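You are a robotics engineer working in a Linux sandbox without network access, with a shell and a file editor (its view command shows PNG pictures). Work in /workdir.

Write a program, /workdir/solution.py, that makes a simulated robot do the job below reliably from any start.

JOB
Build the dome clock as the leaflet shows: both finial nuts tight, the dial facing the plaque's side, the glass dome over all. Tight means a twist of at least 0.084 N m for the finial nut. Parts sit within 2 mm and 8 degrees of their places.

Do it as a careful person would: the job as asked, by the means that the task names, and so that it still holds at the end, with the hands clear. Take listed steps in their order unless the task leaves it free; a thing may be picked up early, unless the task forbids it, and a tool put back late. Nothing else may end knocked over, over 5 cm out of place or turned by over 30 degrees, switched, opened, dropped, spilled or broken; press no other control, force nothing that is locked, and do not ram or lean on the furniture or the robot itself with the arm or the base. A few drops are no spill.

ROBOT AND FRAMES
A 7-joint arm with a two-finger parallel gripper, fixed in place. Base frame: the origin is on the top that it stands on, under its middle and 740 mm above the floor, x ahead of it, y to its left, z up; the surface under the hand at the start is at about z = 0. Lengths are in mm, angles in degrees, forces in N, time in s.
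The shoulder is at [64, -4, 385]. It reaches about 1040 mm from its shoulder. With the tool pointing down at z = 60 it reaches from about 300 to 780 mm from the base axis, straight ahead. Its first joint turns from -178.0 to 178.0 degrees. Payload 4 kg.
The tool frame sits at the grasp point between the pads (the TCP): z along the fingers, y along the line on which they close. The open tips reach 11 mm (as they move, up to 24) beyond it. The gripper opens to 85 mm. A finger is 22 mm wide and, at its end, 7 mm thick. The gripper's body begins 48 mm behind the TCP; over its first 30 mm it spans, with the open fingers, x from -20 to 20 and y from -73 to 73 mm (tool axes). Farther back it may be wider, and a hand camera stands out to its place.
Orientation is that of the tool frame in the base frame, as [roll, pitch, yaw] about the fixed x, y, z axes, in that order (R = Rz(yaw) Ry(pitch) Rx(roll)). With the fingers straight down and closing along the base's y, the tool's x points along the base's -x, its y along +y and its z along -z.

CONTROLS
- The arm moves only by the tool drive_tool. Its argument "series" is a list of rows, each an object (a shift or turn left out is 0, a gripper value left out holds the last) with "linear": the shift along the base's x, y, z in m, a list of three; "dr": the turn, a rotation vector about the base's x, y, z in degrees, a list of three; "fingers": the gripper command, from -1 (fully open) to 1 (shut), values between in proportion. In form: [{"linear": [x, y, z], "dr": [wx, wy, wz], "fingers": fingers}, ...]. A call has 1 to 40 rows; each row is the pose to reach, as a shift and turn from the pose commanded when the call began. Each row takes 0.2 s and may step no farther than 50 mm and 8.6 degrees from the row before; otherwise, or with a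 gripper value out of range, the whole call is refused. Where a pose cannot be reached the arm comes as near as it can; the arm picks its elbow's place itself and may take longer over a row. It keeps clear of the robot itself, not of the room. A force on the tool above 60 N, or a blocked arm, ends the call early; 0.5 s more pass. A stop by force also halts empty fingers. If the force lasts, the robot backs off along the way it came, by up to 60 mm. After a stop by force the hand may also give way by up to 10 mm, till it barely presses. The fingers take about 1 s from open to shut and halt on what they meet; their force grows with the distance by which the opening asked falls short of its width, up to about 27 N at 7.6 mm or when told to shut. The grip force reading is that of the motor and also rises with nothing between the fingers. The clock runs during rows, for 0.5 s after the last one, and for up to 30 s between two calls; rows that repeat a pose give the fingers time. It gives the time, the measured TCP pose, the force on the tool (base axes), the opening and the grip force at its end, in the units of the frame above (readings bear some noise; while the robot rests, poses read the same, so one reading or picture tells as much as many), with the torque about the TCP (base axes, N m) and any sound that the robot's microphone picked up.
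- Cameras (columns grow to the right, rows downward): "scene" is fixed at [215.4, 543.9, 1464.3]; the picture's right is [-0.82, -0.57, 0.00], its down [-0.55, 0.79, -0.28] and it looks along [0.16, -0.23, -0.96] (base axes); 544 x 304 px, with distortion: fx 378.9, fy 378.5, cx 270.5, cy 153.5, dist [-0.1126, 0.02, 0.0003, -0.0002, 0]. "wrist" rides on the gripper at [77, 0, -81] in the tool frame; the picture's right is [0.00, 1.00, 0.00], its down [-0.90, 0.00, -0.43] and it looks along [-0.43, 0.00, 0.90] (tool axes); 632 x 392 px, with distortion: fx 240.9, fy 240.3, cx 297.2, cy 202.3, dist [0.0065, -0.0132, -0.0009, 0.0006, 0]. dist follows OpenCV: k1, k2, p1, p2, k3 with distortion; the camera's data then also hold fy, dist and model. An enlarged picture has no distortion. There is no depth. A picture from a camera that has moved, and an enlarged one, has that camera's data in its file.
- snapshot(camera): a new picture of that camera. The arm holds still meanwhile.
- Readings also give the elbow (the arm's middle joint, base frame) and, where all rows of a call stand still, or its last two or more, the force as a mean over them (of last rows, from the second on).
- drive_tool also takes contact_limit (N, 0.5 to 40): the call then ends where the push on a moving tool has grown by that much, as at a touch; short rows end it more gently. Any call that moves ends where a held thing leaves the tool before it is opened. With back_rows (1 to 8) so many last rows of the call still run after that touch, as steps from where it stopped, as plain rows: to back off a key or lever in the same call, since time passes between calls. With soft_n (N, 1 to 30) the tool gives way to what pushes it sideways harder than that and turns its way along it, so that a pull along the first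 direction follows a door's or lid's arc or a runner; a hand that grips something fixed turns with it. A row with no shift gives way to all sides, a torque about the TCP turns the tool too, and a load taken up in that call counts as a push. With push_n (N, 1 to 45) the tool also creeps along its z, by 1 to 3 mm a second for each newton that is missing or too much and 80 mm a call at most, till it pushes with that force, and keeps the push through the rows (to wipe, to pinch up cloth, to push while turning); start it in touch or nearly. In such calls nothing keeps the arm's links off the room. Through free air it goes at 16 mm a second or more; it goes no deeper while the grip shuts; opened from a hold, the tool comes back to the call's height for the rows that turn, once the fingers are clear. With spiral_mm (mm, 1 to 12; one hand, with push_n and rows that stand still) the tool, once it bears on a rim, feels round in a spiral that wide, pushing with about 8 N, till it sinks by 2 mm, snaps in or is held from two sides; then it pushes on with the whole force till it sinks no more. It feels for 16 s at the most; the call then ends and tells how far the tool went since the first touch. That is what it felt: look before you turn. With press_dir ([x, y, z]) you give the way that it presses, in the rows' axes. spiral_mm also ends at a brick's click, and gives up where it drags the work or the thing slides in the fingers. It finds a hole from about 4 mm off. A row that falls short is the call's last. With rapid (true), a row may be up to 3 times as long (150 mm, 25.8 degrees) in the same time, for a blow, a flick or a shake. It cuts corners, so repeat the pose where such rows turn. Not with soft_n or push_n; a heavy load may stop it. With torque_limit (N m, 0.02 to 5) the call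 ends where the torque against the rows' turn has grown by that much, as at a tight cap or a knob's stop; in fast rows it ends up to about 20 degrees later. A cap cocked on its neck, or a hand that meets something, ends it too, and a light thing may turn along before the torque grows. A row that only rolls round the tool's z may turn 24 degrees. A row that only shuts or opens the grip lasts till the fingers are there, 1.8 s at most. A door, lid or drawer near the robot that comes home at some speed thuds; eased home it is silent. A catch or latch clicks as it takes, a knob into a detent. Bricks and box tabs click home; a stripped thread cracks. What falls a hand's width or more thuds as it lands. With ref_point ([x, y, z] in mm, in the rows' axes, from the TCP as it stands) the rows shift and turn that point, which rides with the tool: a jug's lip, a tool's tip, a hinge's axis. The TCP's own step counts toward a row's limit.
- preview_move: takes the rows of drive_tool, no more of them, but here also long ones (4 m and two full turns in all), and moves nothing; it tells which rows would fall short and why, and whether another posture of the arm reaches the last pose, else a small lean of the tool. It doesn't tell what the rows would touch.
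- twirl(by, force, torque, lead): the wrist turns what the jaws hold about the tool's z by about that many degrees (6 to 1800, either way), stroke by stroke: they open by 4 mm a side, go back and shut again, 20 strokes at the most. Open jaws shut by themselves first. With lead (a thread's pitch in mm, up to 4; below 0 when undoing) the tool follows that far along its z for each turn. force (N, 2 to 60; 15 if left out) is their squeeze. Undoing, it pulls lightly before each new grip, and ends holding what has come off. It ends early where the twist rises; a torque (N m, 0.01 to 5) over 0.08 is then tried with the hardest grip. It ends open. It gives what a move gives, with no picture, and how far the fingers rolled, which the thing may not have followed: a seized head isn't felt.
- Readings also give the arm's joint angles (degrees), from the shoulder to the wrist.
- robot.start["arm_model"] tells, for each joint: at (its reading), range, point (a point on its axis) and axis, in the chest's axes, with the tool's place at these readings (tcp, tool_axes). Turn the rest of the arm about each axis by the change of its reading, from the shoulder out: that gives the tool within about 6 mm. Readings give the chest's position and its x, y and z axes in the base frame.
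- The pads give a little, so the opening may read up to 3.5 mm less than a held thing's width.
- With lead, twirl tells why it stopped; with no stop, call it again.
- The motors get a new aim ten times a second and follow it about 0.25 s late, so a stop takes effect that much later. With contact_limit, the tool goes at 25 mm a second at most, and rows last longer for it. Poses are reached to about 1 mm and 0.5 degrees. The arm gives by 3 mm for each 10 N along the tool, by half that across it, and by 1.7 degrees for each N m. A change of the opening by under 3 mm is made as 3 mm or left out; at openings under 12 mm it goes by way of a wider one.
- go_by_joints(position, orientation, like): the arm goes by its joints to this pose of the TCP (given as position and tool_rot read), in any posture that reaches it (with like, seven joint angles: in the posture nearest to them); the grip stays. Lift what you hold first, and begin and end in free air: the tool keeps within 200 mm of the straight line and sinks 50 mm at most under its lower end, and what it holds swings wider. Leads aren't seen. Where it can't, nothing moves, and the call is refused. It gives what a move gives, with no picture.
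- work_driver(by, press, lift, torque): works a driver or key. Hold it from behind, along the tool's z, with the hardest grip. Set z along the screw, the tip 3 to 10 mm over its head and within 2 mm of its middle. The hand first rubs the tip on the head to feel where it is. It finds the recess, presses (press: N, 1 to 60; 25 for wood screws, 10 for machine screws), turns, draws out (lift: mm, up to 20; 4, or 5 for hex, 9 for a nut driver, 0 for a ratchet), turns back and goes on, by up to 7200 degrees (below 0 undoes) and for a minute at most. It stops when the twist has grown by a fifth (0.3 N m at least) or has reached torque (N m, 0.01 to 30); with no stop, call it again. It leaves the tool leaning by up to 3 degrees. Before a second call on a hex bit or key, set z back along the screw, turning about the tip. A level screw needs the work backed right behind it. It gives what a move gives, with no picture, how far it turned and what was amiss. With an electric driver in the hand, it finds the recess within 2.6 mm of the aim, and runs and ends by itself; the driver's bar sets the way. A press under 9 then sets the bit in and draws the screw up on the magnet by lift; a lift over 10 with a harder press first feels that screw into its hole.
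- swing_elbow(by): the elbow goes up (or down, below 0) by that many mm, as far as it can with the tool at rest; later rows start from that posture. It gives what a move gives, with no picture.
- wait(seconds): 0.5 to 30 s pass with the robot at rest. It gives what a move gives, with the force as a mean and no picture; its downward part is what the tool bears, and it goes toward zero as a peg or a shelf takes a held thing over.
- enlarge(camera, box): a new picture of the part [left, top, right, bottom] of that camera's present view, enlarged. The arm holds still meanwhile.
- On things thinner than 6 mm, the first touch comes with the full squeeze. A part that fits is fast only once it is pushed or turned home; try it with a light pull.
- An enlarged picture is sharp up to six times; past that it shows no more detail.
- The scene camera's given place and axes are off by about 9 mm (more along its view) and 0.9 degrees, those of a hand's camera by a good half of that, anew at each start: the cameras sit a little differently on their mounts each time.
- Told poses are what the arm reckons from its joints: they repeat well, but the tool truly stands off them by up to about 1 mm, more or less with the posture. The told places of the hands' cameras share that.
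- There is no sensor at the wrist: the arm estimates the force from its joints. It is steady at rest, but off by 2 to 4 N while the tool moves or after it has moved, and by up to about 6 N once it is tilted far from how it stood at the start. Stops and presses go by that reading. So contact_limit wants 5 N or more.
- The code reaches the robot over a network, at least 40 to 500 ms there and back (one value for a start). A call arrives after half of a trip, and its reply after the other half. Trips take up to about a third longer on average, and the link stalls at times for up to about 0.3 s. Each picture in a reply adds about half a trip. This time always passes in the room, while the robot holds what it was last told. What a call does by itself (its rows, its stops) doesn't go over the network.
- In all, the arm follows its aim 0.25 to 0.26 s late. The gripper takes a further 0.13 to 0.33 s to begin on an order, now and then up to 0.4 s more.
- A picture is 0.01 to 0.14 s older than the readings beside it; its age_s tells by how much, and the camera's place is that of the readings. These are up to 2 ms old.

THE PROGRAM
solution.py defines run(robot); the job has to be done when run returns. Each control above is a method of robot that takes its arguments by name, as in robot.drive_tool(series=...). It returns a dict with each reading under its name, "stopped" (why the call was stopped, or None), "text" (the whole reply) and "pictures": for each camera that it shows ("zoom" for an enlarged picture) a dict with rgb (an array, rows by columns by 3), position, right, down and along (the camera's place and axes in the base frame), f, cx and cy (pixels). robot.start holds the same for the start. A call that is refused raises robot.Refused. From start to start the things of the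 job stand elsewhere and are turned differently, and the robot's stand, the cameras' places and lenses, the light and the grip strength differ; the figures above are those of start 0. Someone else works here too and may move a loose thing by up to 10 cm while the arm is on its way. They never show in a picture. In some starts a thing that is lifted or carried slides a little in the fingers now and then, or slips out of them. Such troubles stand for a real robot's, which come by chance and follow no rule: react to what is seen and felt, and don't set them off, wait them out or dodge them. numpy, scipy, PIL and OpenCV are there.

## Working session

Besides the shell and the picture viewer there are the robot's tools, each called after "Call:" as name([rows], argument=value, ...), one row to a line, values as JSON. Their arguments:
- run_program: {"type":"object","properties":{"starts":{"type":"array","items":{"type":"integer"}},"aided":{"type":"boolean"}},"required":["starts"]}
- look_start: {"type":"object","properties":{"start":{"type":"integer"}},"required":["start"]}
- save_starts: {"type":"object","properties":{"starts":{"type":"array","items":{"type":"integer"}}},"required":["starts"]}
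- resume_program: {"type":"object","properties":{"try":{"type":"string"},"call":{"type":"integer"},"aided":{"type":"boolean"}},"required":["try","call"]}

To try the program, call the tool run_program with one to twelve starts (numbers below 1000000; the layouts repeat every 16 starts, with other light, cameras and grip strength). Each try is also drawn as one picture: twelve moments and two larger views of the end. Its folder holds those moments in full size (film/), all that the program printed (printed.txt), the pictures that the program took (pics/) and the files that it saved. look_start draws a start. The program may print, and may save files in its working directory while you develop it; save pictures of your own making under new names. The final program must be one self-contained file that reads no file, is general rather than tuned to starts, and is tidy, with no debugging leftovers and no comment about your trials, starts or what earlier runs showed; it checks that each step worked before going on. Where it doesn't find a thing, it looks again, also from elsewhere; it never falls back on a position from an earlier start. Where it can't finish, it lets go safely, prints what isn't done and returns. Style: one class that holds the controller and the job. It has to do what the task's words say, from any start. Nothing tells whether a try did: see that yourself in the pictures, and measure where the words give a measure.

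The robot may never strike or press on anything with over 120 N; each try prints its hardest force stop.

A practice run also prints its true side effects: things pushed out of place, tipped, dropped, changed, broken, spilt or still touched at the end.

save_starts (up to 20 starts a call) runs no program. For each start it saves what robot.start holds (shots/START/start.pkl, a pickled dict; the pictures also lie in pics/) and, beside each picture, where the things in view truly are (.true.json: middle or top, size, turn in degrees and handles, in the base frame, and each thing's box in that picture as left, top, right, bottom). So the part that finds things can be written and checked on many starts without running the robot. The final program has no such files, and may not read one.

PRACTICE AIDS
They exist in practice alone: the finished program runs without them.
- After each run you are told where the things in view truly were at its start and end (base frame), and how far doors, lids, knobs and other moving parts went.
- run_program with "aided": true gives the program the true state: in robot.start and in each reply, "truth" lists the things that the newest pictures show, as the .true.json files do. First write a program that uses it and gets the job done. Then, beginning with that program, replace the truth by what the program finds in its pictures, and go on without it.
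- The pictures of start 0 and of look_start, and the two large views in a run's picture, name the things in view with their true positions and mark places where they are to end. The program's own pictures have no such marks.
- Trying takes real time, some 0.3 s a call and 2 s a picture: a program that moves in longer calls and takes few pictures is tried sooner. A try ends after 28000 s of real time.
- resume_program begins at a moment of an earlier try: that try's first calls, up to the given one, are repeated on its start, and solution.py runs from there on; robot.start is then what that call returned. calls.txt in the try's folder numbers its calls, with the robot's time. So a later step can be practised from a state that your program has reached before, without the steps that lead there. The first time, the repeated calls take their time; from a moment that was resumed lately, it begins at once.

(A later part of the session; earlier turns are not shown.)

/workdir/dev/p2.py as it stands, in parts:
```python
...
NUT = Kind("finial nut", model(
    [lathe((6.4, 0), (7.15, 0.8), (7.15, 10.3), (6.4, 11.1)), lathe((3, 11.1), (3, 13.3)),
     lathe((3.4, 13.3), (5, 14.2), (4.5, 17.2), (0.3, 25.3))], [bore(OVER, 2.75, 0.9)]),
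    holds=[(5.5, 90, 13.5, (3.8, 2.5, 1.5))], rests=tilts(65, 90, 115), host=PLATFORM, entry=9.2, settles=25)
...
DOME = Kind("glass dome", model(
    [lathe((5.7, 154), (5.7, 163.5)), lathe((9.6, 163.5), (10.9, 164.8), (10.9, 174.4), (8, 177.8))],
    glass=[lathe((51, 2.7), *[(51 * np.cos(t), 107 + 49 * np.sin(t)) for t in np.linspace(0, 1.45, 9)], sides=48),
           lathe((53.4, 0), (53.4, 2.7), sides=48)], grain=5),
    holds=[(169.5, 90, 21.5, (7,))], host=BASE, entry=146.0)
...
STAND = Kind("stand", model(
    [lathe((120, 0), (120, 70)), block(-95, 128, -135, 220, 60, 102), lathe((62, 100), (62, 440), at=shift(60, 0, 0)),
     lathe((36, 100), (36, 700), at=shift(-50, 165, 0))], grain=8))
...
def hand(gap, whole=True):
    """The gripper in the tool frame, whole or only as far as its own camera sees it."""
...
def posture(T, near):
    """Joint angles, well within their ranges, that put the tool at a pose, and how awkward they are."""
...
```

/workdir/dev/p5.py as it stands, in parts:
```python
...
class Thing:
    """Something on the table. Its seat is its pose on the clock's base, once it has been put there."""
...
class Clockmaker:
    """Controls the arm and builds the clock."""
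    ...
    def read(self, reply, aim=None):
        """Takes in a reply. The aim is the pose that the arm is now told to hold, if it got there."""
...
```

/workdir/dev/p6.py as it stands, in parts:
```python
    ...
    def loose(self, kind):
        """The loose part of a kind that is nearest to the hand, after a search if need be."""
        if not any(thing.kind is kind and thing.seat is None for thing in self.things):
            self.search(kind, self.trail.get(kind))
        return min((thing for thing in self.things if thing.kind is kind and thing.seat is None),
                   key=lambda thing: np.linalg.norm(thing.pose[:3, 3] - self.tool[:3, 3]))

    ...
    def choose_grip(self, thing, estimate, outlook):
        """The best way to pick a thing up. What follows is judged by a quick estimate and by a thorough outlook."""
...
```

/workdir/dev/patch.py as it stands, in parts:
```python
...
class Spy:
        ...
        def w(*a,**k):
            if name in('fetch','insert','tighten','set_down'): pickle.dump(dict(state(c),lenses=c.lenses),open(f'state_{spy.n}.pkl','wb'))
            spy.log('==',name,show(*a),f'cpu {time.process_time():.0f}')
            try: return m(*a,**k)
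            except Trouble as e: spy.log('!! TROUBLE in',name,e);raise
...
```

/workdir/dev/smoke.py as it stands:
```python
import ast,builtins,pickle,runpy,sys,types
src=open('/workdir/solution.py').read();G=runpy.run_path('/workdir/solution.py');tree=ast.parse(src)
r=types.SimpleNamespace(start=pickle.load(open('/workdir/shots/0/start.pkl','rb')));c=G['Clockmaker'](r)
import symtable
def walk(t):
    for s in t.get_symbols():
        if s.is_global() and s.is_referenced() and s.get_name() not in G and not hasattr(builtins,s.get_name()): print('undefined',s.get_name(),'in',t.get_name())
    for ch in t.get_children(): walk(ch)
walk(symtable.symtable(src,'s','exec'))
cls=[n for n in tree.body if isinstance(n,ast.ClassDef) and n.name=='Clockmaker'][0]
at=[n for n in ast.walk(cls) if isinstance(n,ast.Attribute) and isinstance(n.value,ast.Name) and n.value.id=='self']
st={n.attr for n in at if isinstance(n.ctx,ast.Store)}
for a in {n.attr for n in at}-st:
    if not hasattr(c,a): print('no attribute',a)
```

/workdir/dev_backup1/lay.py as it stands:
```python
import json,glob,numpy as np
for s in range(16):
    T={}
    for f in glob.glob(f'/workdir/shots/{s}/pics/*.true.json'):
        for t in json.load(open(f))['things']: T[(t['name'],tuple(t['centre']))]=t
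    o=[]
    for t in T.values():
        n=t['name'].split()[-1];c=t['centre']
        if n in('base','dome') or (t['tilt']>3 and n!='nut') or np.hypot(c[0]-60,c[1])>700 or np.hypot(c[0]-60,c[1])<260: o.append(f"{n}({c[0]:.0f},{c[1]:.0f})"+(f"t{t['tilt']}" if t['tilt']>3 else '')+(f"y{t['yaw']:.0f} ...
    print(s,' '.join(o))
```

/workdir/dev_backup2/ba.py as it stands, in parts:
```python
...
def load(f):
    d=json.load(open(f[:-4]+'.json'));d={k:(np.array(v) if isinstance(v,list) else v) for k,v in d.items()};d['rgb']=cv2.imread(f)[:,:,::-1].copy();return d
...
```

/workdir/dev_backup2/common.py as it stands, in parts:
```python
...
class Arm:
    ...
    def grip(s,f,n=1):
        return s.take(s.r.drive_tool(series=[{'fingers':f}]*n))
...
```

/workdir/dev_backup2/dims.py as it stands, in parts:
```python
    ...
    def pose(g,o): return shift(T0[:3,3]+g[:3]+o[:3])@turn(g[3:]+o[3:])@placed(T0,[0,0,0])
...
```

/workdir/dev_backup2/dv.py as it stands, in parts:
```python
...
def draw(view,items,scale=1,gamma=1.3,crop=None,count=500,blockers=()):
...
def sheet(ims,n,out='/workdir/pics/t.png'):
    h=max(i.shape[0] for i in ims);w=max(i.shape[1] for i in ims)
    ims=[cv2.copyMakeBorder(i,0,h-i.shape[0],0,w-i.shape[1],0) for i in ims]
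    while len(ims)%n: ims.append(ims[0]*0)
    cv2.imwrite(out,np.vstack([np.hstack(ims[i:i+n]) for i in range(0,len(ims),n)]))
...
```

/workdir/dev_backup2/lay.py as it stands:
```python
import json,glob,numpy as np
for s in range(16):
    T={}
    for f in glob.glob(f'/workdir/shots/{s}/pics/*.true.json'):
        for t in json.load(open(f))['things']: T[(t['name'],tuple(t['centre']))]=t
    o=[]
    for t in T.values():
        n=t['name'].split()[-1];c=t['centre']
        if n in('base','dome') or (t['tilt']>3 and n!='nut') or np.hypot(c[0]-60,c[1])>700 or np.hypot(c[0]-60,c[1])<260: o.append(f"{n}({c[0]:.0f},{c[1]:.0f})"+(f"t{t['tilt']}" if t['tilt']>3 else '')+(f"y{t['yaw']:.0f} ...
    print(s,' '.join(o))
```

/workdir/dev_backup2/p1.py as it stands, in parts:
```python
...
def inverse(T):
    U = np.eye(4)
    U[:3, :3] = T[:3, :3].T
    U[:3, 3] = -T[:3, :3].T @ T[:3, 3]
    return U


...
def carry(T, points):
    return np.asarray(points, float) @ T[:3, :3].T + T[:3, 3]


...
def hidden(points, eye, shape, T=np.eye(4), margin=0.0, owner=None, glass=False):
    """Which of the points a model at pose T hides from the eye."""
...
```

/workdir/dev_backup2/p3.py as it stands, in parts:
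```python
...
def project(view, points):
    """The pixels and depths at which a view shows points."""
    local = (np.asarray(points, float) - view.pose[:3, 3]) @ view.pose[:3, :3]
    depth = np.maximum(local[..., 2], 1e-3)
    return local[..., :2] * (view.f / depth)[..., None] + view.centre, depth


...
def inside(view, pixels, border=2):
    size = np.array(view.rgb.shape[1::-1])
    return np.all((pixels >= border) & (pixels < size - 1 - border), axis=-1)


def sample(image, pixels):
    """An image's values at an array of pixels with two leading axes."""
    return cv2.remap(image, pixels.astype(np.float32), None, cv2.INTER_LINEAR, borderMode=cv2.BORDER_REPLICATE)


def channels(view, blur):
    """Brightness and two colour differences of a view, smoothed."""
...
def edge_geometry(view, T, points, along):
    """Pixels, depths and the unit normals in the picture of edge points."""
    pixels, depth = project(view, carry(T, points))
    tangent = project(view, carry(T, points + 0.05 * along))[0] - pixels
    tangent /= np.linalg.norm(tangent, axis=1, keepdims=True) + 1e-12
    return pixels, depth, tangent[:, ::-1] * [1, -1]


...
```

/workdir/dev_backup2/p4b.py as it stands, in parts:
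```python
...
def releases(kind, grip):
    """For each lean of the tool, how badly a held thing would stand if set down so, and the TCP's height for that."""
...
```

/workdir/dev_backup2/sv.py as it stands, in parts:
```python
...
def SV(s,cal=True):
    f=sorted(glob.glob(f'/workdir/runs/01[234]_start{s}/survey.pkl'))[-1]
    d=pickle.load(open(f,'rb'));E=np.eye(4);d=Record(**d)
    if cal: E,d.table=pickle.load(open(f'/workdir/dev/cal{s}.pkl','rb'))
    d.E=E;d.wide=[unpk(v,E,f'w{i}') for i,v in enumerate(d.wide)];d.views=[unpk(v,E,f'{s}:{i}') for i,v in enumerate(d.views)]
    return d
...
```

```bash
cd /workdir; grep '==\|!!\|STOP\|hole\|recog\|NEWPOS\|SEATED' runs/023_start49/log.txt | cut -c1-150 | head -150
```

```text
[0] == take_stock  cpu 0
[14] == survey  cpu 1
[76]   recognise [67, 71, 76] movement [429.91  52.46  30.81] tilt 68 share 0.54
[91]   recognise [81, 87, 91] pendulum carrier [702.44 445.72  29.02] tilt 0 share 0.64
[104]   recognise [94, 98, 104] guard cup [468.37 553.17   6.54] tilt 0 share 0.71
[117]   recognise [110, 114, 117] finial nut [148.34 -27.14   7.04] tilt 90 share 0.48
[133]   recognise [122, 126, 133] column plinth [459.97 289.59   5.34] tilt 180 share 0.67
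[144]   recognise [136, 140, 144] column plinth [513.2  200.2    5.15] tilt 0 share 0.68
[155]   recognise [147, 151, 155] finial nut [442.46 166.07   7.46] tilt 89 share 0.57
[168]   recognise [158, 164, 168] pendulum ball [742.13 408.96   7.99] tilt 0 share 0.69
[181]   recognise [171, 175, 181] pendulum ball [621.37 322.8   16.92] tilt 0 share 0.70
[192]   recognise [184, 188, 192] pendulum ball [550.99 238.91   7.98] tilt 0 share 0.71
[204]   recognise [195, 199, 204] pendulum ball [489.56 156.01   8.16] tilt 0 share 0.70
[204] == fetch guard cup cpu 38
[204] == pick guard cup [468.37 553.16   0.14] tilt 0 c6 pitch0 hold[-0.    0.   27.98] gap32.5 lean0/0 cpu 38
[218] == insert guard cup cpu 39
[229]   NEWPOS guard cup [338. 340.  27.] tilt 0 nearest old 250 tool [338. 341.  49.]
[231]   SEATED guard cup True [0.16 0.28 0.22] [-0.05  0.08 -0.  ]
[231] == fetch pendulum carrier cpu 40
[231] == pick pendulum carrier [702.44 445.72   0.02] tilt 0 c18 pitch15 hold[11.52  0.   60.48] gap21 lean-15/-0 cpu 41
[247] == insert pendulum carrier cpu 41
[261]   NEWPOS pendulum carrier [339. 341.  54.] tilt 0 nearest old 379 tool [338. 345.  88.]
[263]   SEATED pendulum carrier True [ 0.29  0.02 -0.53] [-0.18 -0.2   0.8 ]
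[263] == fetch pendulum ball cpu 42
[263] == pick pendulum ball [550.99 238.91  -0.01] tilt 0 c52 pitch0 hold[-0.    0.   27.45] gap25 lean0/-0 cpu 48
[279] == set_down  cpu 48
[281]   NEWPOS pendulum ball [160. 401. 131.] tilt 0 nearest old 428 tool [550. 238. 151.]
[284]   NEWPOS pendulum ball [160. 400.   8.] tilt 0 nearest old 123 tool [159. 400.  28.]
[299]   recognise [289, 293, 299] pendulum ball [159.7  400.65   8.14] tilt 0 share 0.74
[334]   hole tilt 28 az 135 score 0.9 truth [0]
[334] == pick pendulum ball [159.73 400.56  -0.33] tilt 0 c37 pitch5 hold[-2.85  0.   27.43] gap25 lean-5/0 cpu 68
[352] == insert pendulum ball cpu 68
[365]   NEWPOS pendulum ball [317. 346.  44.] tilt 0 nearest old 169 tool [312. 343.  67.]
[367]   SEATED pendulum ball True [-0.08  0.32  0.47] [ 0.15 -0.14  0.  ]
[367] == fetch pendulum ball cpu 71
[367] == pick pendulum ball [489.56 156.01   0.17] tilt 0 c53 pitch0 hold[-0.    0.   27.45] gap25 lean0/0 cpu 88
[382] == set_down  cpu 88
[384]   NEWPOS pendulum ball [139. 380. 106.] tilt 1 nearest old 38 tool [490. 156. 151.]
[387]   NEWPOS pendulum ball [139. 379.   8.] tilt 0 nearest old 29 tool [140. 380.  28.]
[400]   recognise [392, 396, 400] pendulum ball [139.48 379.67   8.07] tilt 0 share 0.72
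[435]   hole tilt 36 az 146 score 1.7 truth [0]
[435] == pick pendulum ball [139.42 379.35  -0.19] tilt 0 c29 pitch5 hold[-6.35  0.   27.43] gap25 lean-5/0 cpu 108
[452] == insert pendulum ball cpu 109
[464]   NEWPOS pendulum ball [360. 337.  44.] tilt 0 nearest old 43 tool [368. 341.  65.]
[466]   SEATED pendulum ball True [ 0.23  0.21 -0.18] [-0.21  0.25 -0.  ]
[466] == fetch pendulum ball cpu 110
[466] == pick pendulum ball [621.37 322.8    8.93] tilt 0 c53 pitch0 hold[-0.    0.   27.45] gap25 lean-0/-0 cpu 117
[480] == set_down  cpu 118
[482]   NEWPOS pendulum ball [160. 401.  25.] tilt 0 nearest old 17 tool [620. 323. 126.]
[500]   recognise [490, 494, 500] pendulum ball [160.47 400.95   8.09] tilt 0 share 0.73
[521]  . drive 10  [141.2, 395.3, 174.5] [179.9, 39.7, -164.9] F [-0.7, -0.1, 1.4] g 85.2 STOP stopped in row 8: the arm was blocked (arm near the rob
[521] !! TROUBLE in fetch a move was stopped: stopped in row 8: the arm was blocked (arm near the robot's body); the commanded pose is now the measure
[521] == recover  cpu 122
[521] == fetch pendulum ball cpu 122
[557]   hole tilt 27 az -47 score 0.8 truth [0]
[557] == pick pendulum ball [160.3  400.76  -0.3 ] tilt 0 c46 pitch0 hold[-3.5   0.   27.45] gap25 lean0/0 cpu 139
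[572] == insert pendulum ball cpu 139
[584]   NEWPOS pendulum ball [335. 319.  44.] tilt 0 nearest old 30 tool [336. 317.  67.]
[586]   SEATED pendulum ball True [-0.07 -0.34 -0.73] [ 0.03 -0.04  0.  ]
[586] == fetch pendulum ball cpu 140
[586] == pick pendulum ball [742.13 408.96   0.  ] tilt 0 c64 pitch15 hold[ 5.44  0.   27.2 ] gap25 lean-15/0 cpu 145
[603] == set_down  cpu 146
[610]   NEWPOS pendulum ball [180. 420.   8.] tilt 0 nearest old 28 tool [181. 422.  28.]
[624]   recognise [615, 619, 624] pendulum ball [180.13 420.52   8.06] tilt 0 share 0.71
[661]   hole tilt 28 az 135 score 1.2 truth [0]
[661] == pick pendulum ball [179.84 420.39  -0.23] tilt 0 c49 pitch10 hold[-2.2   0.   28.84] gap25 lean-10/0 cpu 164
[679] == insert pendulum ball cpu 164
[690]   NEWPOS pendulum ball [342. 362.  44.] tilt 0 nearest old 29 tool [347. 368.  69.]
[692]   SEATED pendulum ball True [-0.07 -0.45 -0.29] [-0.14  0.1  -0.  ]
[692] == square_carrier  cpu 166
[725] == fetch column plinth cpu 168
[725] == pick column plinth [459.97 289.59   0.34] tilt 0 c23 pitch0 hold[-3.5   0.   26.14] gap25.5 lean-0/-0 cpu 175
[739] == insert column plinth cpu 176
[751]   NEWPOS column plinth [317. 373.  25.] tilt 0 nearest old 167 tool [316. 376.  55.]
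[753]   SEATED column plinth True [-0.5  -0.2  -0.04] [-0.85 -0.31  0.  ]
[753] == fetch column plinth cpu 177
[753] == pick column plinth [513.2  200.2    0.15] tilt 0 c22 pitch0 hold[ 3.5   0.   26.14] gap25.5 lean-0/0 cpu 182
[767] == insert column plinth cpu 182
[779]   NEWPOS column plinth [359. 308.  25.] tilt 0 nearest old 77 tool [362. 304.  55.]
[781]   SEATED column plinth True [-0.27  0.36 -0.8 ] [-0.62 -0.52  0.  ]
[781] == fetch fluted column cpu 183
[781] == pick fluted column [617.83 289.43   9.02] tilt 0 c17 pitch0 hold[-0.   0.  59.5] gap21 lean0/0 cpu 184
[796] == insert fluted column cpu 185
[808]   NEWPOS fluted column [317. 373.  58.] tilt 0 nearest old 312 tool [317. 373.  91.]
[810]   SEATED fluted column True [0.14 0.33 0.05] [ 0.66  0.51 -0.  ]
[810] == fetch fluted column cpu 187
[810] == pick fluted column [671.32 341.88   9.03] tilt 0 c17 pitch0 hold[-0.   0.  59.5] gap21 lean0/0 cpu 188
[825] == insert fluted column cpu 188
[838]   NEWPOS fluted column [359. 308.  58.] tilt 0 nearest old 77 tool [360. 308.  90.]
[840]   SEATED fluted column True [0.18 0.2  1.17] [ 0.02 -0.01 -0.  ]
[840] == square_carrier  cpu 190
[848] == fetch platform cpu 191
[848] == pick platform [268.04 146.3   19.  ] tilt 0 c10 pitch0 hold[-3.5   0.   21.03] gap35 lean-0/0 cpu 191
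[863] == insert platform cpu 192
[875]   NEWPOS clock platform [338. 340.  91.] tilt 0 nearest old 216 tool [336. 344. 108.]
[877]   SEATED platform True [ 0.05  0.01 -0.31] [-0.4   0.26 -0.13]
[877] == fetch finial nut cpu 193
[877] == pick finial nut [451.9  157.65   7.25] tilt 89 c101 pitch-85 hold[-12.48   0.    21.17] gap22.5 lean-4/0 cpu 194
[892] == set_down  cpu 194
[898]   NEWPOS finial nut [165. 403.  13.] tilt 0 nearest old 364 tool [178. 406.  22.]
[913]   recognise [905, 909, 913] finial nut [165.3  403.12  12.88] tilt 0 share 0.64
[913] == pick finial nut [165.3  403.12   0.23] tilt 0 c5 pitch0 hold[-0.    0.   26.19] gap22.5 lean-0/0 cpu 198
[927] == insert finial nut cpu 198
[937] == tighten  cpu 199
[938]   NEWPOS finial nut [317. 373. 105.] tilt 0 nearest old 180 tool [317. 374. 124.]
[944]  . twirl 0 {'by': 1200, 'force': 20, 'torque': 0.13, 'lead': 0.8} [317.2, 373.7, 117.5] [179.4, -0.3, -67.6] F [-0.2, -0.6, 2.3] g 21.6 STOP the
[947]  . twirl 0 {'by': 1200, 'force': 20, 'torque': 0.13, 'lead': 0.8} [317.1, 373.1, 118.2] [179.8, -0.3, -72.7] F [-1.2, -0.5, 0.2] g 21.6 STOP the
[950]   SEATED finial nut True [-0.5   0.12  1.14] [ 0.46 -0.3   0.  ]
[950] == fetch finial nut cpu 200
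[950] !! TROUBLE in fetch the hand cannot get at the finial nut
[950] == recover  cpu 200
[951] == fetch finial nut cpu 200
[951] !! TROUBLE in fetch the hand cannot get at the finial nut
[951] == recover  cpu 200
[951] == fetch finial nut cpu 201
[951] !! TROUBLE in fetch the hand cannot get at the finial nut
[951] == recover  cpu 201
[951] == fetch finial nut cpu 201
[951] !! TROUBLE in fetch the hand cannot get at the finial nut
[951] == recover  cpu 201
[951] == fetch finial nut cpu 201
[951] !! TROUBLE in fetch the hand cannot get at the finial nut
[951] == recover  cpu 202
[951] == fetch finial nut cpu 202
[951] !! TROUBLE in fetch the hand cannot get at the finial nut
[951] == recover  cpu 202
```

```bash
cd /workdir && sed -i 's/if s.is_global() and/if t.get_name()!="top" and s.is_global() and/' dev/smoke.py && cat >> dev/sv.py <<'E'
exec(open('/workdir/dev/p5.py').read()+open('/workdir/dev/p6.py').read()+open('/workdir/dev/p7.py').read())
def restore(path,joints=None):
    """A Clockmaker from a state pickle (or a state dict in fits.pkl)."""
    s=pickle.load(open(path,'rb')) if isinstance(path,str) else path
    c=Clockmaker(Record(start=pickle.load(open('/workdir/shots/0/start.pkl','rb'))))
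    for a in('correction','mat','wood','table','mount','wall','aim','tool','gap'): setattr(c,a,s[a])
    c.things=[]
    for n,T,seat,st in s['things']: t=Thing(KN[n],T);t.seat=seat;t.staged=st;c.things.append(t)
    if s['held'] is not None: c.held=c.things[s['held']];c.grip=Record(**s['grip'])
    q=posture(c.aim,c.joints)[0]
    if q is not None: c.joints=q
    return c
def fits(run):
    L=pickle.load(open(glob.glob(f'/workdir/runs/{run}*/fits.pkl')[0],'rb'))
    return L
def mkviews(e):
    return [Record(rgb=cv2.imdecode(v['png'],1),told=v['told'],pose=v['pose'],f=v['f'],centre=v['centre'],cache={},name=str(v['name']),blockers=[(hand(round(v['gap']),False),v['tool'],.8)]) for v in e['views']]
E
cat > /tmp/a.py <<'E'
exec(open('/workdir/dev/sv.py').read())
L=fits('023');e=[e for e in L if e['n']==117][0];V=mkviews(e)
ims=[draw(v,[(NUT.shape,e['pose'])]) for v in V]
ims.append(cv2.imread(sorted(glob.glob('/workdir/runs/023_start49/film/*'))[0]))
sheet([cv2.resize(i,(632,392)) for i in ims],2)
c=restore('/workdir/runs/023_start49/state_950.pkl');t=c.loose(NUT);print(t.pose,c.table,c.wall,carry(inverse(c.mat),t.pose[:3,3]))
E
OMP_NUM_THREADS=1 python3 /tmp/a.py; grep -n '^\[52[01]\]\|^\[519\]' runs/023_start49/log.txt | cut -c1-420
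```

```text
[[  0.1   -0.73   0.68 139.74]
 [ -0.09   0.67   0.73 -36.42]
 [ -0.99  -0.13  -0.     7.04]
 [  0.     0.     0.     1.  ]] [[-669.74 -394.65]
 [ 546.72  294.35]] 361.15185686443346 [381.25 -23.93   7.04]
496:[519]  . drive 3  [142.0, 395.4, 30.0] [179.7, 40.2, -165.3] F [-1.2, -0.1, 2.9] g 85.2
497:[521]  . drive 10  [141.2, 395.3, 174.5] [179.9, 39.7, -164.9] F [-0.7, -0.1, 1.4] g 85.2 STOP stopped in row 8: the arm was blocked (arm near the robot's body); the commanded pose is now the measured one
498:[521]    TEXT clock: 991.5 | position: [141.2, 395.3, 174.5] | tool_rot: [179.9, 39.7, -164.9] | contact_force: [-0.7, -0.1, 1.4] | wrist_torque: [-0.04, -0.07, 0.15] | finger_gap: 85.2 | gripper_force: 0.0 | joint angles: [103.9, 39.2, -4.9, 123.1, 69.8, 46.4, 24.6] | elbow: [1.0, 259.0, 711.0] | joints allow a turn about the tool's z of: [30.0, -150.0] | chest position: [0.1, 0.1, 384.7] | chest axes: [[1.0, 0.
499:[521] !! TROUBLE in fetch a move was stopped: stopped in row 8: the arm was blocked (arm near the robot's body); the commanded pose is now the measured one
500:[521] == recover  cpu 122
501:[521] == fetch pendulum ball cpu 122
```

View /workdir/pics/t.png

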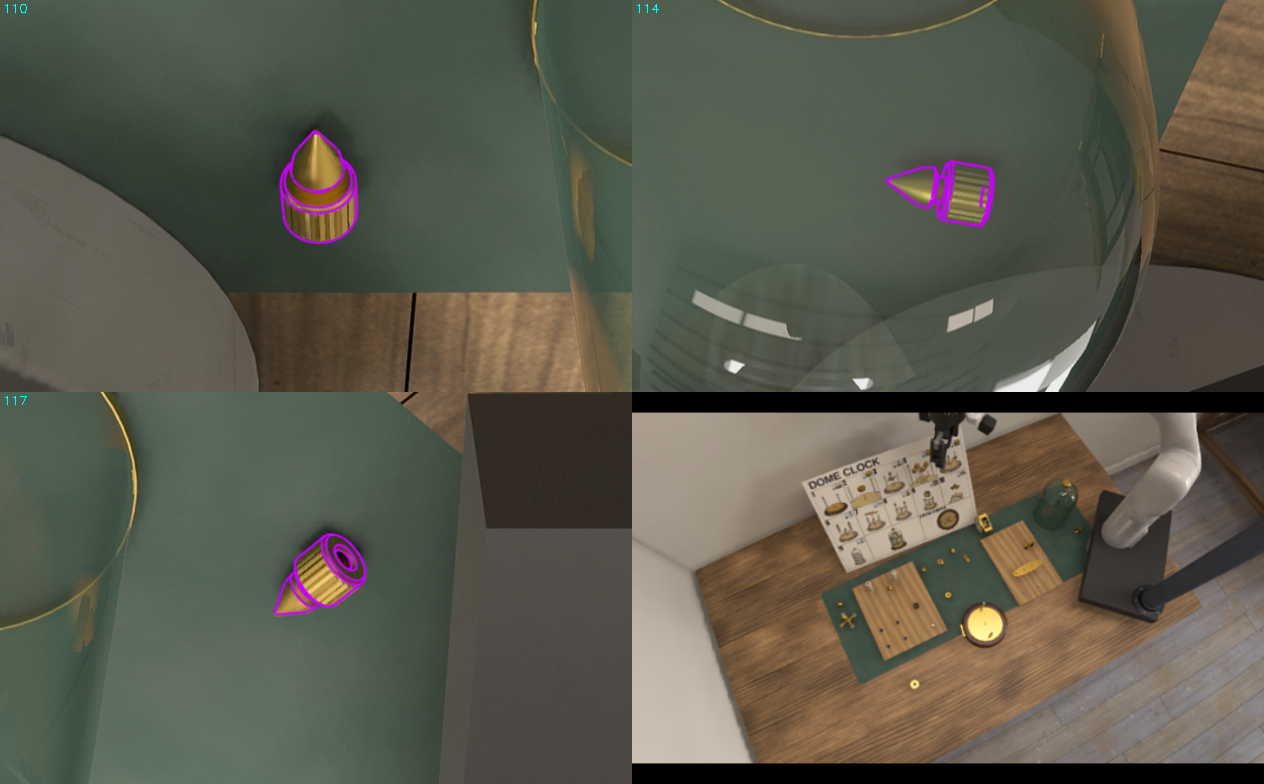

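```bash
cd /workdir && cat > /tmp/a.py <<'E'
exec(open('/workdir/dev/sv.py').read())
c=restore('/workdir/runs/023_start49/state_950.pkl');t=c.loose(NUT)
def way(w):
    if w.cost==np.inf: return 'none'
    T=w.tool;return f"c{w.cost:.0f} pitch{w.grip.pitch} hold{w.grip.hold[:3,3].round(1)} gap{w.gap} z{T[:3,2].round(2)} x{T[:3,0].round(2)} q{posture(T,c.joints)[0].round()}"
for drop in ([],[DOME],[STAND],[DOME,STAND]):
    keep=c.things;c.things=[x for x in keep if x.kind not in drop]
    t0=time.time();print([k.name for k in drop],way(c.choose_grip(t,lambda g:releases(NUT,g)[0].min(),lambda g,cl:50)),time.time()-t0);c.things=keep
E
OMP_NUM_THREADS=1 python3 /tmp/a.py; cat dev/t23.py; python3 dev/lay.py 2>/dev/null | cut -c1-200 | head -20
```

```text
[] none 0.3615598678588867
['glass dome'] none 0.27135133743286133
['stand'] none 0.27602171897888184
['glass dome', 'stand'] c104 pitch35 hold[-3.8  0.  25.2] gap22.5 z[-0.56 -0.6  -0.57] x[-0.39 -0.42  0.82] q[  44.   75.   15.  123.   -5.   36. -160.] 0.4120147228240967
exec(open('/workdir/dev/sv.py').read())
def offc(s):
    class R: pass
    r=R();r.start=pickle.load(open(f'/workdir/shots/{s%16}/start.pkl','rb'));c=Clockmaker(r);d=stock(s)
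    c.mat,c.wood,c.correction,c.table=d.mat,d.wood,d.E,d.table;c.things=[Thing(KN[n],T) for n,T in d.things]
    for t in c.things:
        if t.kind is BASE: t.seat=np.eye(4)
    return c
def desc(w):
    if w.cost==np.inf: return 'NONE'
    T=w.tool;return f"c{w.cost:.0f} p{w.grip.pitch} x{w.grip.hold[0,3]:.0f} w{w.grip.width} g{w.gap} lean{np.degrees(np.arcsin(T[2,0])):.0f}/{np.degrees(np.arcsin(T[2,1])):.0f}"
for s in map(int,sys.argv[1:]):
    c=offc(s);print(s,c.free_spots()[:2,:2].tolist())
    for kind,seat in STEPS:
        t=c.loose(kind);t0=time.time();tilt=angle(t.pose[:3,2],Z);o=f"{kind.name[-8:]:8s} t{tilt:.0f} "
        if tilt>3 and kind is not CARRIER or kind is BALL:
            w=c.choose_grip(t,lambda g:releases(kind,g)[0].min(),lambda g,cl:0);o+='stage '+desc(w)
            if w.cost<np.inf: cs,h=releases(kind,w.grip);i=cs.argmin();o+=f" rel{LEANS[i]} c{cs[i]:.0f} | "
            t.pose=shift(c.free_spots()[0])
        w=c.choose_grip(t,lambda g:0.4*abs(g.pitch),lambda g,cl:c.placing(kind,g,seat,cl).cost);o+='direct '+desc(w)
        if w.cost<np.inf:
            p=c.placing(kind,w.grip,seat,c.obstacles(but=[t]));b=[x for x in c.things if x.kind is BASE][0].pose
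            o+=f" place c{p.cost:.0f} drop{p.drop} g{p.gap} cam{bearing((inverse(b)@p.tool)[:3,0]):.0f}"
        t.pose=c.goal(kind,seat);t.seat=seat;print('  ',o,f'{time.time()-t0:.1f}s')
0 base(486,109)y-45 ball(706,404) ball(523,470)t116 platform(295,51) crest(307,-22) dome(304,-209)
1 base(339,341)y123 carrier(703,446) ball(742,409) column(671,342) platform(268,146) movement(430,52)t68 crest(279,72) dome(241,-60)
2 base(306,370)y-166 ball(161,709) column(424,644) dome(327,-8) nut(152,219)t90 nut(167,45)t90
3 base(509,156)y-135 ball(756,441)t60 column(760,300) dome(262,-114)
4 base(532,75)y42 cup(820,252) ball(801,261)t100 column(744,191) dome(216,-156)
5 base(464,123)y-133 cup(539,199)t68 ball(756,148)t96 column(743,260) dome(288,-243)
6 base(566,101)y-134 cup(719,129)t69 ball(776,391) ball(764,353) ball(530,340)t79 ball(627,432) column(774,237) dome(241,-147)
7 base(473,149)y-134 cup(716,288) ball(658,391) plinth(648,430) plinth(749,203) platform(305,49) crest(315,-25) dome(196,-125)
8 base(368,58)y134 carrier(689,220)t24 platform(286,-88) dome(141,-224)
9 base(465,194)y-137 carrier(642,220)t24 ball(483,296)t158 column(730,357) plinth(734,397) movement(442,-51)t87 dome(251,-114)
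10 base(486,269)y0 ball(220,169) ball(478,357)t79 plinth(278,140) crest(707,292) dome(855,197) nut(685,420)t90
11 base(507,145)y-120 cup(491,307)t31 ball(680,173)t60 plinth(645,500) column(704,308) movement(461,-30)t87 dome(276,-157)
12 base(259,412)y-169 ball(146,486)t158 ball(274,754) column(367,659) plinth(452,655) dome(226,40)
13 base(470,214)y-4 ball(171,133) dome(824,207)
14 base(569,95)y-164 plinth(844,244) column(773,245) plinth(803,300)t46 dome(251,-135) nut(285,113)t90
15 base(455,37)y-131 carrier(579,268)t25 dome(228,-219)
```

```bash
cd /workdir && ls runs/023_start49/pics | head -30 | tr '\n' ' '; ls runs/023_start49/pics | wc -l; cat > /tmp/a.py <<'E'
exec(open('/workdir/dev/sv.py').read())
L=fits('023');e=[e for e in L if e['n']==117][0];V=mkviews(e)
d=SV(17);W=[v for v in d.views if inside(v,project(v,np.array([125,0,60.]))[0],30)]
print(len(W),[v.name for v in W])
ims=[draw(v,[(STAND.shape,np.eye(4))],count=1500) for v in [V[0],V[2]]+W[:7]]
sheet([cv2.resize(i,(632,392)) for i in ims],3)
E
OMP_NUM_THREADS=1 python3 /tmp/a.py
```

```text
000_scene.json 000_scene.png 000_wrist.json 000_wrist.png 001_zoom.json 001_zoom.png 002_zoom.json 002_zoom.png 007_zoom.json 007_zoom.png 012_zoom.json 012_zoom.png 017_zoom.json 017_zoom.png 021_zoom.json 021_zoom.png 022_zoom.json 022_zoom.png 023_zoom.json 023_zoom.png 024_zoom.json 024_zoom.png 028_zoom.json 028_zoom.png 029_zoom.json 029_zoom.png 030_zoom.json 030_zoom.png 031_zoom.json 031_zoom.png 494
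9 ['17:8', '17:10', '17:12', '17:14', '17:15', '17:16', '17:19', '17:24', '17:25']
```

View /workdir/pics/t.png

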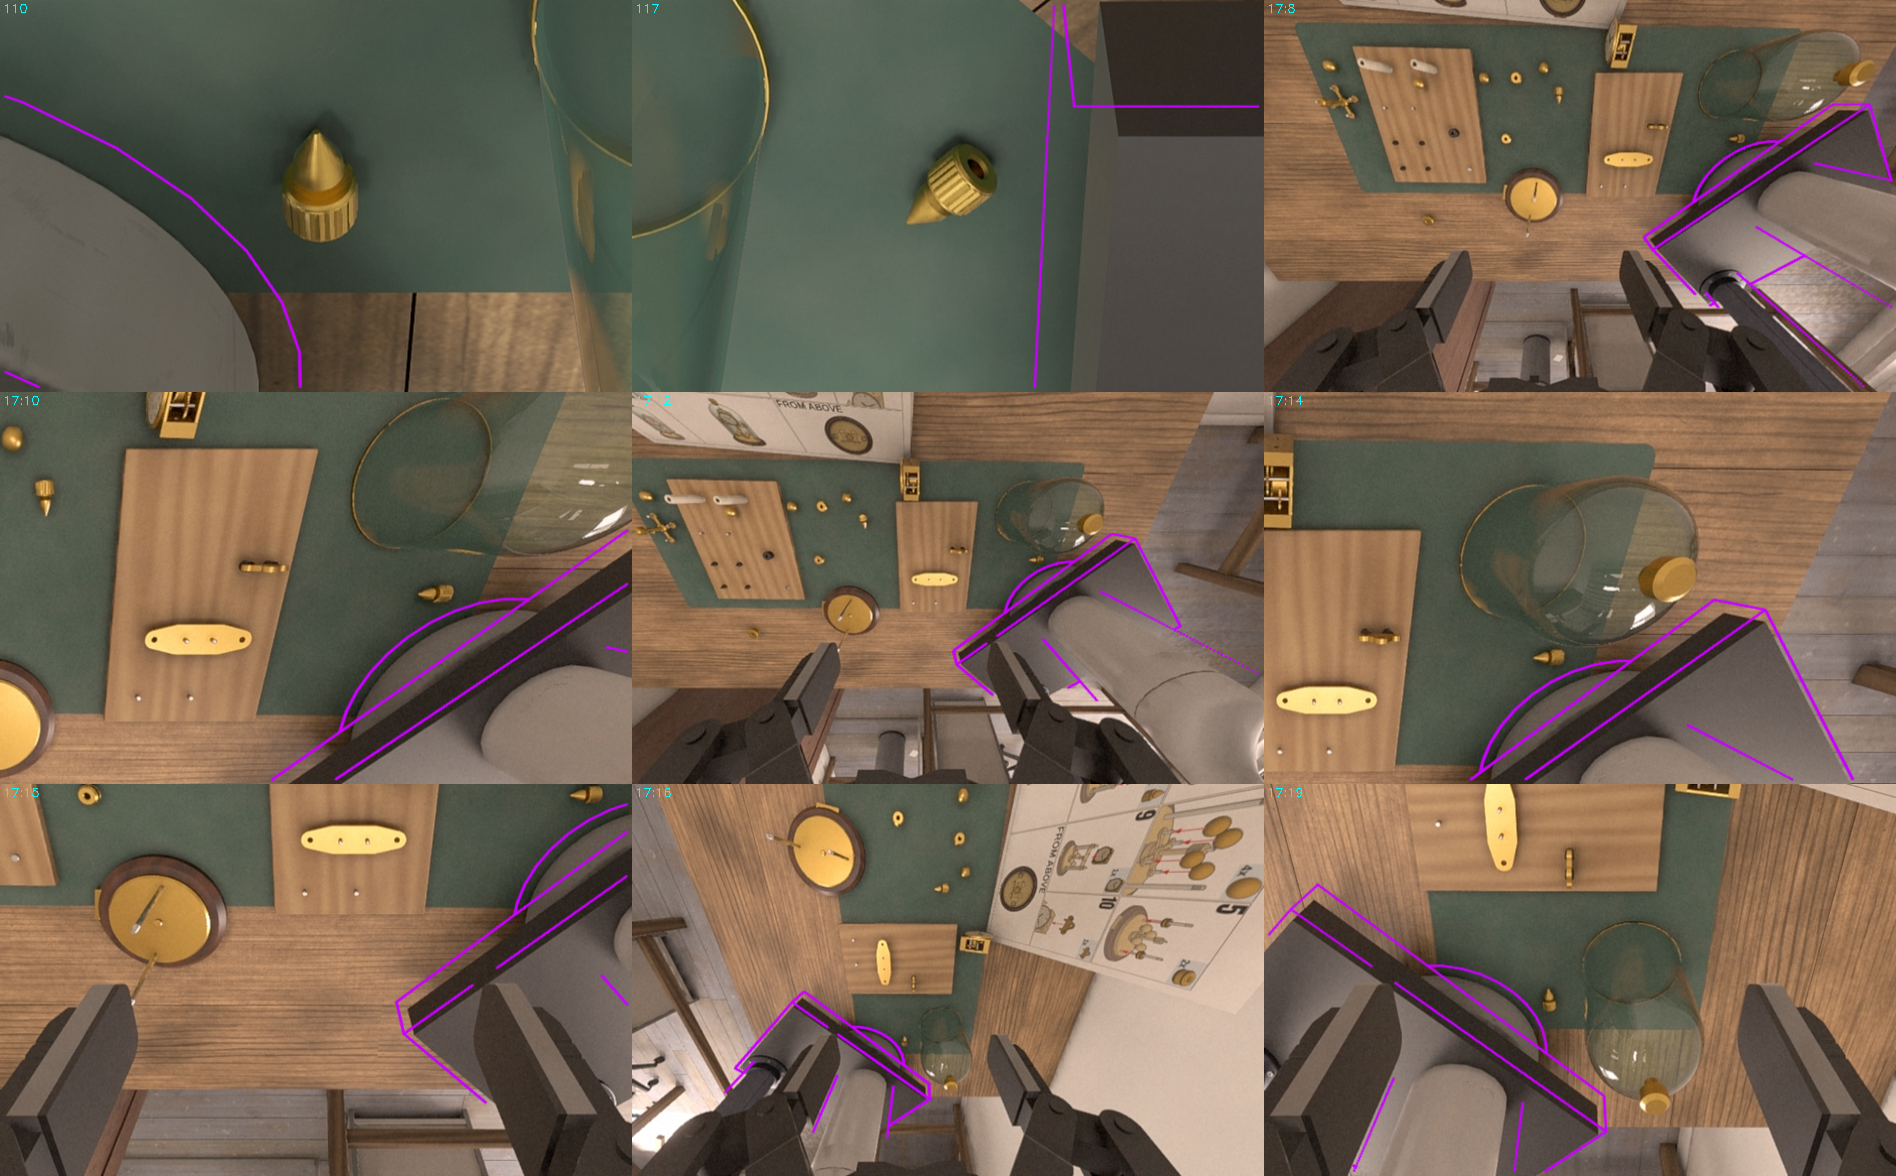

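```bash
cd /workdir && cat > /tmp/a.py <<'E'
exec(open('/workdir/dev/sv.py').read())
L=fits('023');e=[e for e in L if e['n']==117][0];V=mkviews(e)
W=[V[0],V[2]]
for s in (17,18,28): W+=[v for v in SV(s).views if inside(v,project(v,np.array([125,0,60.]))[0],30)][:8]
def score(pts,along,views):
    tot=0
    for v in views:
        px,depth,n=edge_geometry(v,np.eye(4),pts,along);ok=inside(v,px,5)&(depth>50)&~hidden(pts,v.pose[:3,3],*v.blockers[0][:2])
        if ok.sum()<3: continue
        im=channels(v,.7);a=sample(im,(px+n)[ok][None]);b=sample(im,(px-n)[ok][None]);s=np.linalg.norm(a-b,axis=-1)/(a[...,0]+b[...,0]+30)
        tot+=np.sum(s**2/(s**2+.05**2))
    return tot
ys=np.linspace(-110,190,60)
R=[(score(np.c_[x+0*ys,ys,z+0*ys],np.tile(Y,(60,1)),W),x,z) for x in np.arange(112,128,1.) for z in np.arange(55,108,1.)]
print([(round(a),x,z) for a,x,z in sorted(R)[::-1][:14]])
a=np.radians(np.linspace(-70,70,50));o=np.c_[np.cos(a),np.sin(a),0*a]
R=[(score(o*r+z*Z,np.cross(Z,o),W),r,z) for r in np.arange(100,122,1.) for z in np.arange(0,30,1.)]
print([(round(a),x,z) for a,x,z in sorted(R)[::-1][:10]])
xs=np.linspace(0,115,40)
for rng in (np.arange(-135,-115),np.arange(200,222)):
    R=[(score(np.c_[xs,y+0*xs,z+0*xs],np.tile(X,(40,1)),W),y,z) for y in rng for z in np.arange(92,104,1.)]
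    print([(round(a),int(x),z) for a,x,z in sorted(R)[::-1][:4]])
E
OMP_NUM_THREADS=1 python3 /tmp/a.py | sed 's/np.float64//g'
```

```text
[(810, (121.0), (69.0)), (806, (122.0), (70.0)), (801, (123.0), (72.0)), (801, (123.0), (71.0)), (800, (124.0), (73.0)), (799, (120.0), (68.0)), (799, (121.0), (68.0)), (798, (119.0), (66.0)), (797, (122.0), (71.0)), (796, (120.0), (67.0)), (794, (118.0), (65.0)), (792, (125.0), (74.0)), (790, (119.0), (67.0)), (789, (124.0), (72.0))]
[(485, (110.0), (1.0)), (481, (111.0), (3.0)), (480, (110.0), (2.0)), (480, (109.0), (0.0)), (476, (111.0), (4.0)), (471, (112.0), (5.0)), (470, (111.0), (2.0)), (470, (112.0), (4.0)), (468, (110.0), (3.0)), (467, (109.0), (1.0))]
[(215, -134, (99.0)), (213, -135, (98.0)), (212, -133, (100.0)), (205, -132, (101.0))]
[(506, 215, (100.0)), (506, 215, (99.0)), (504, 216, (100.0)), (503, 216, (101.0))]
```

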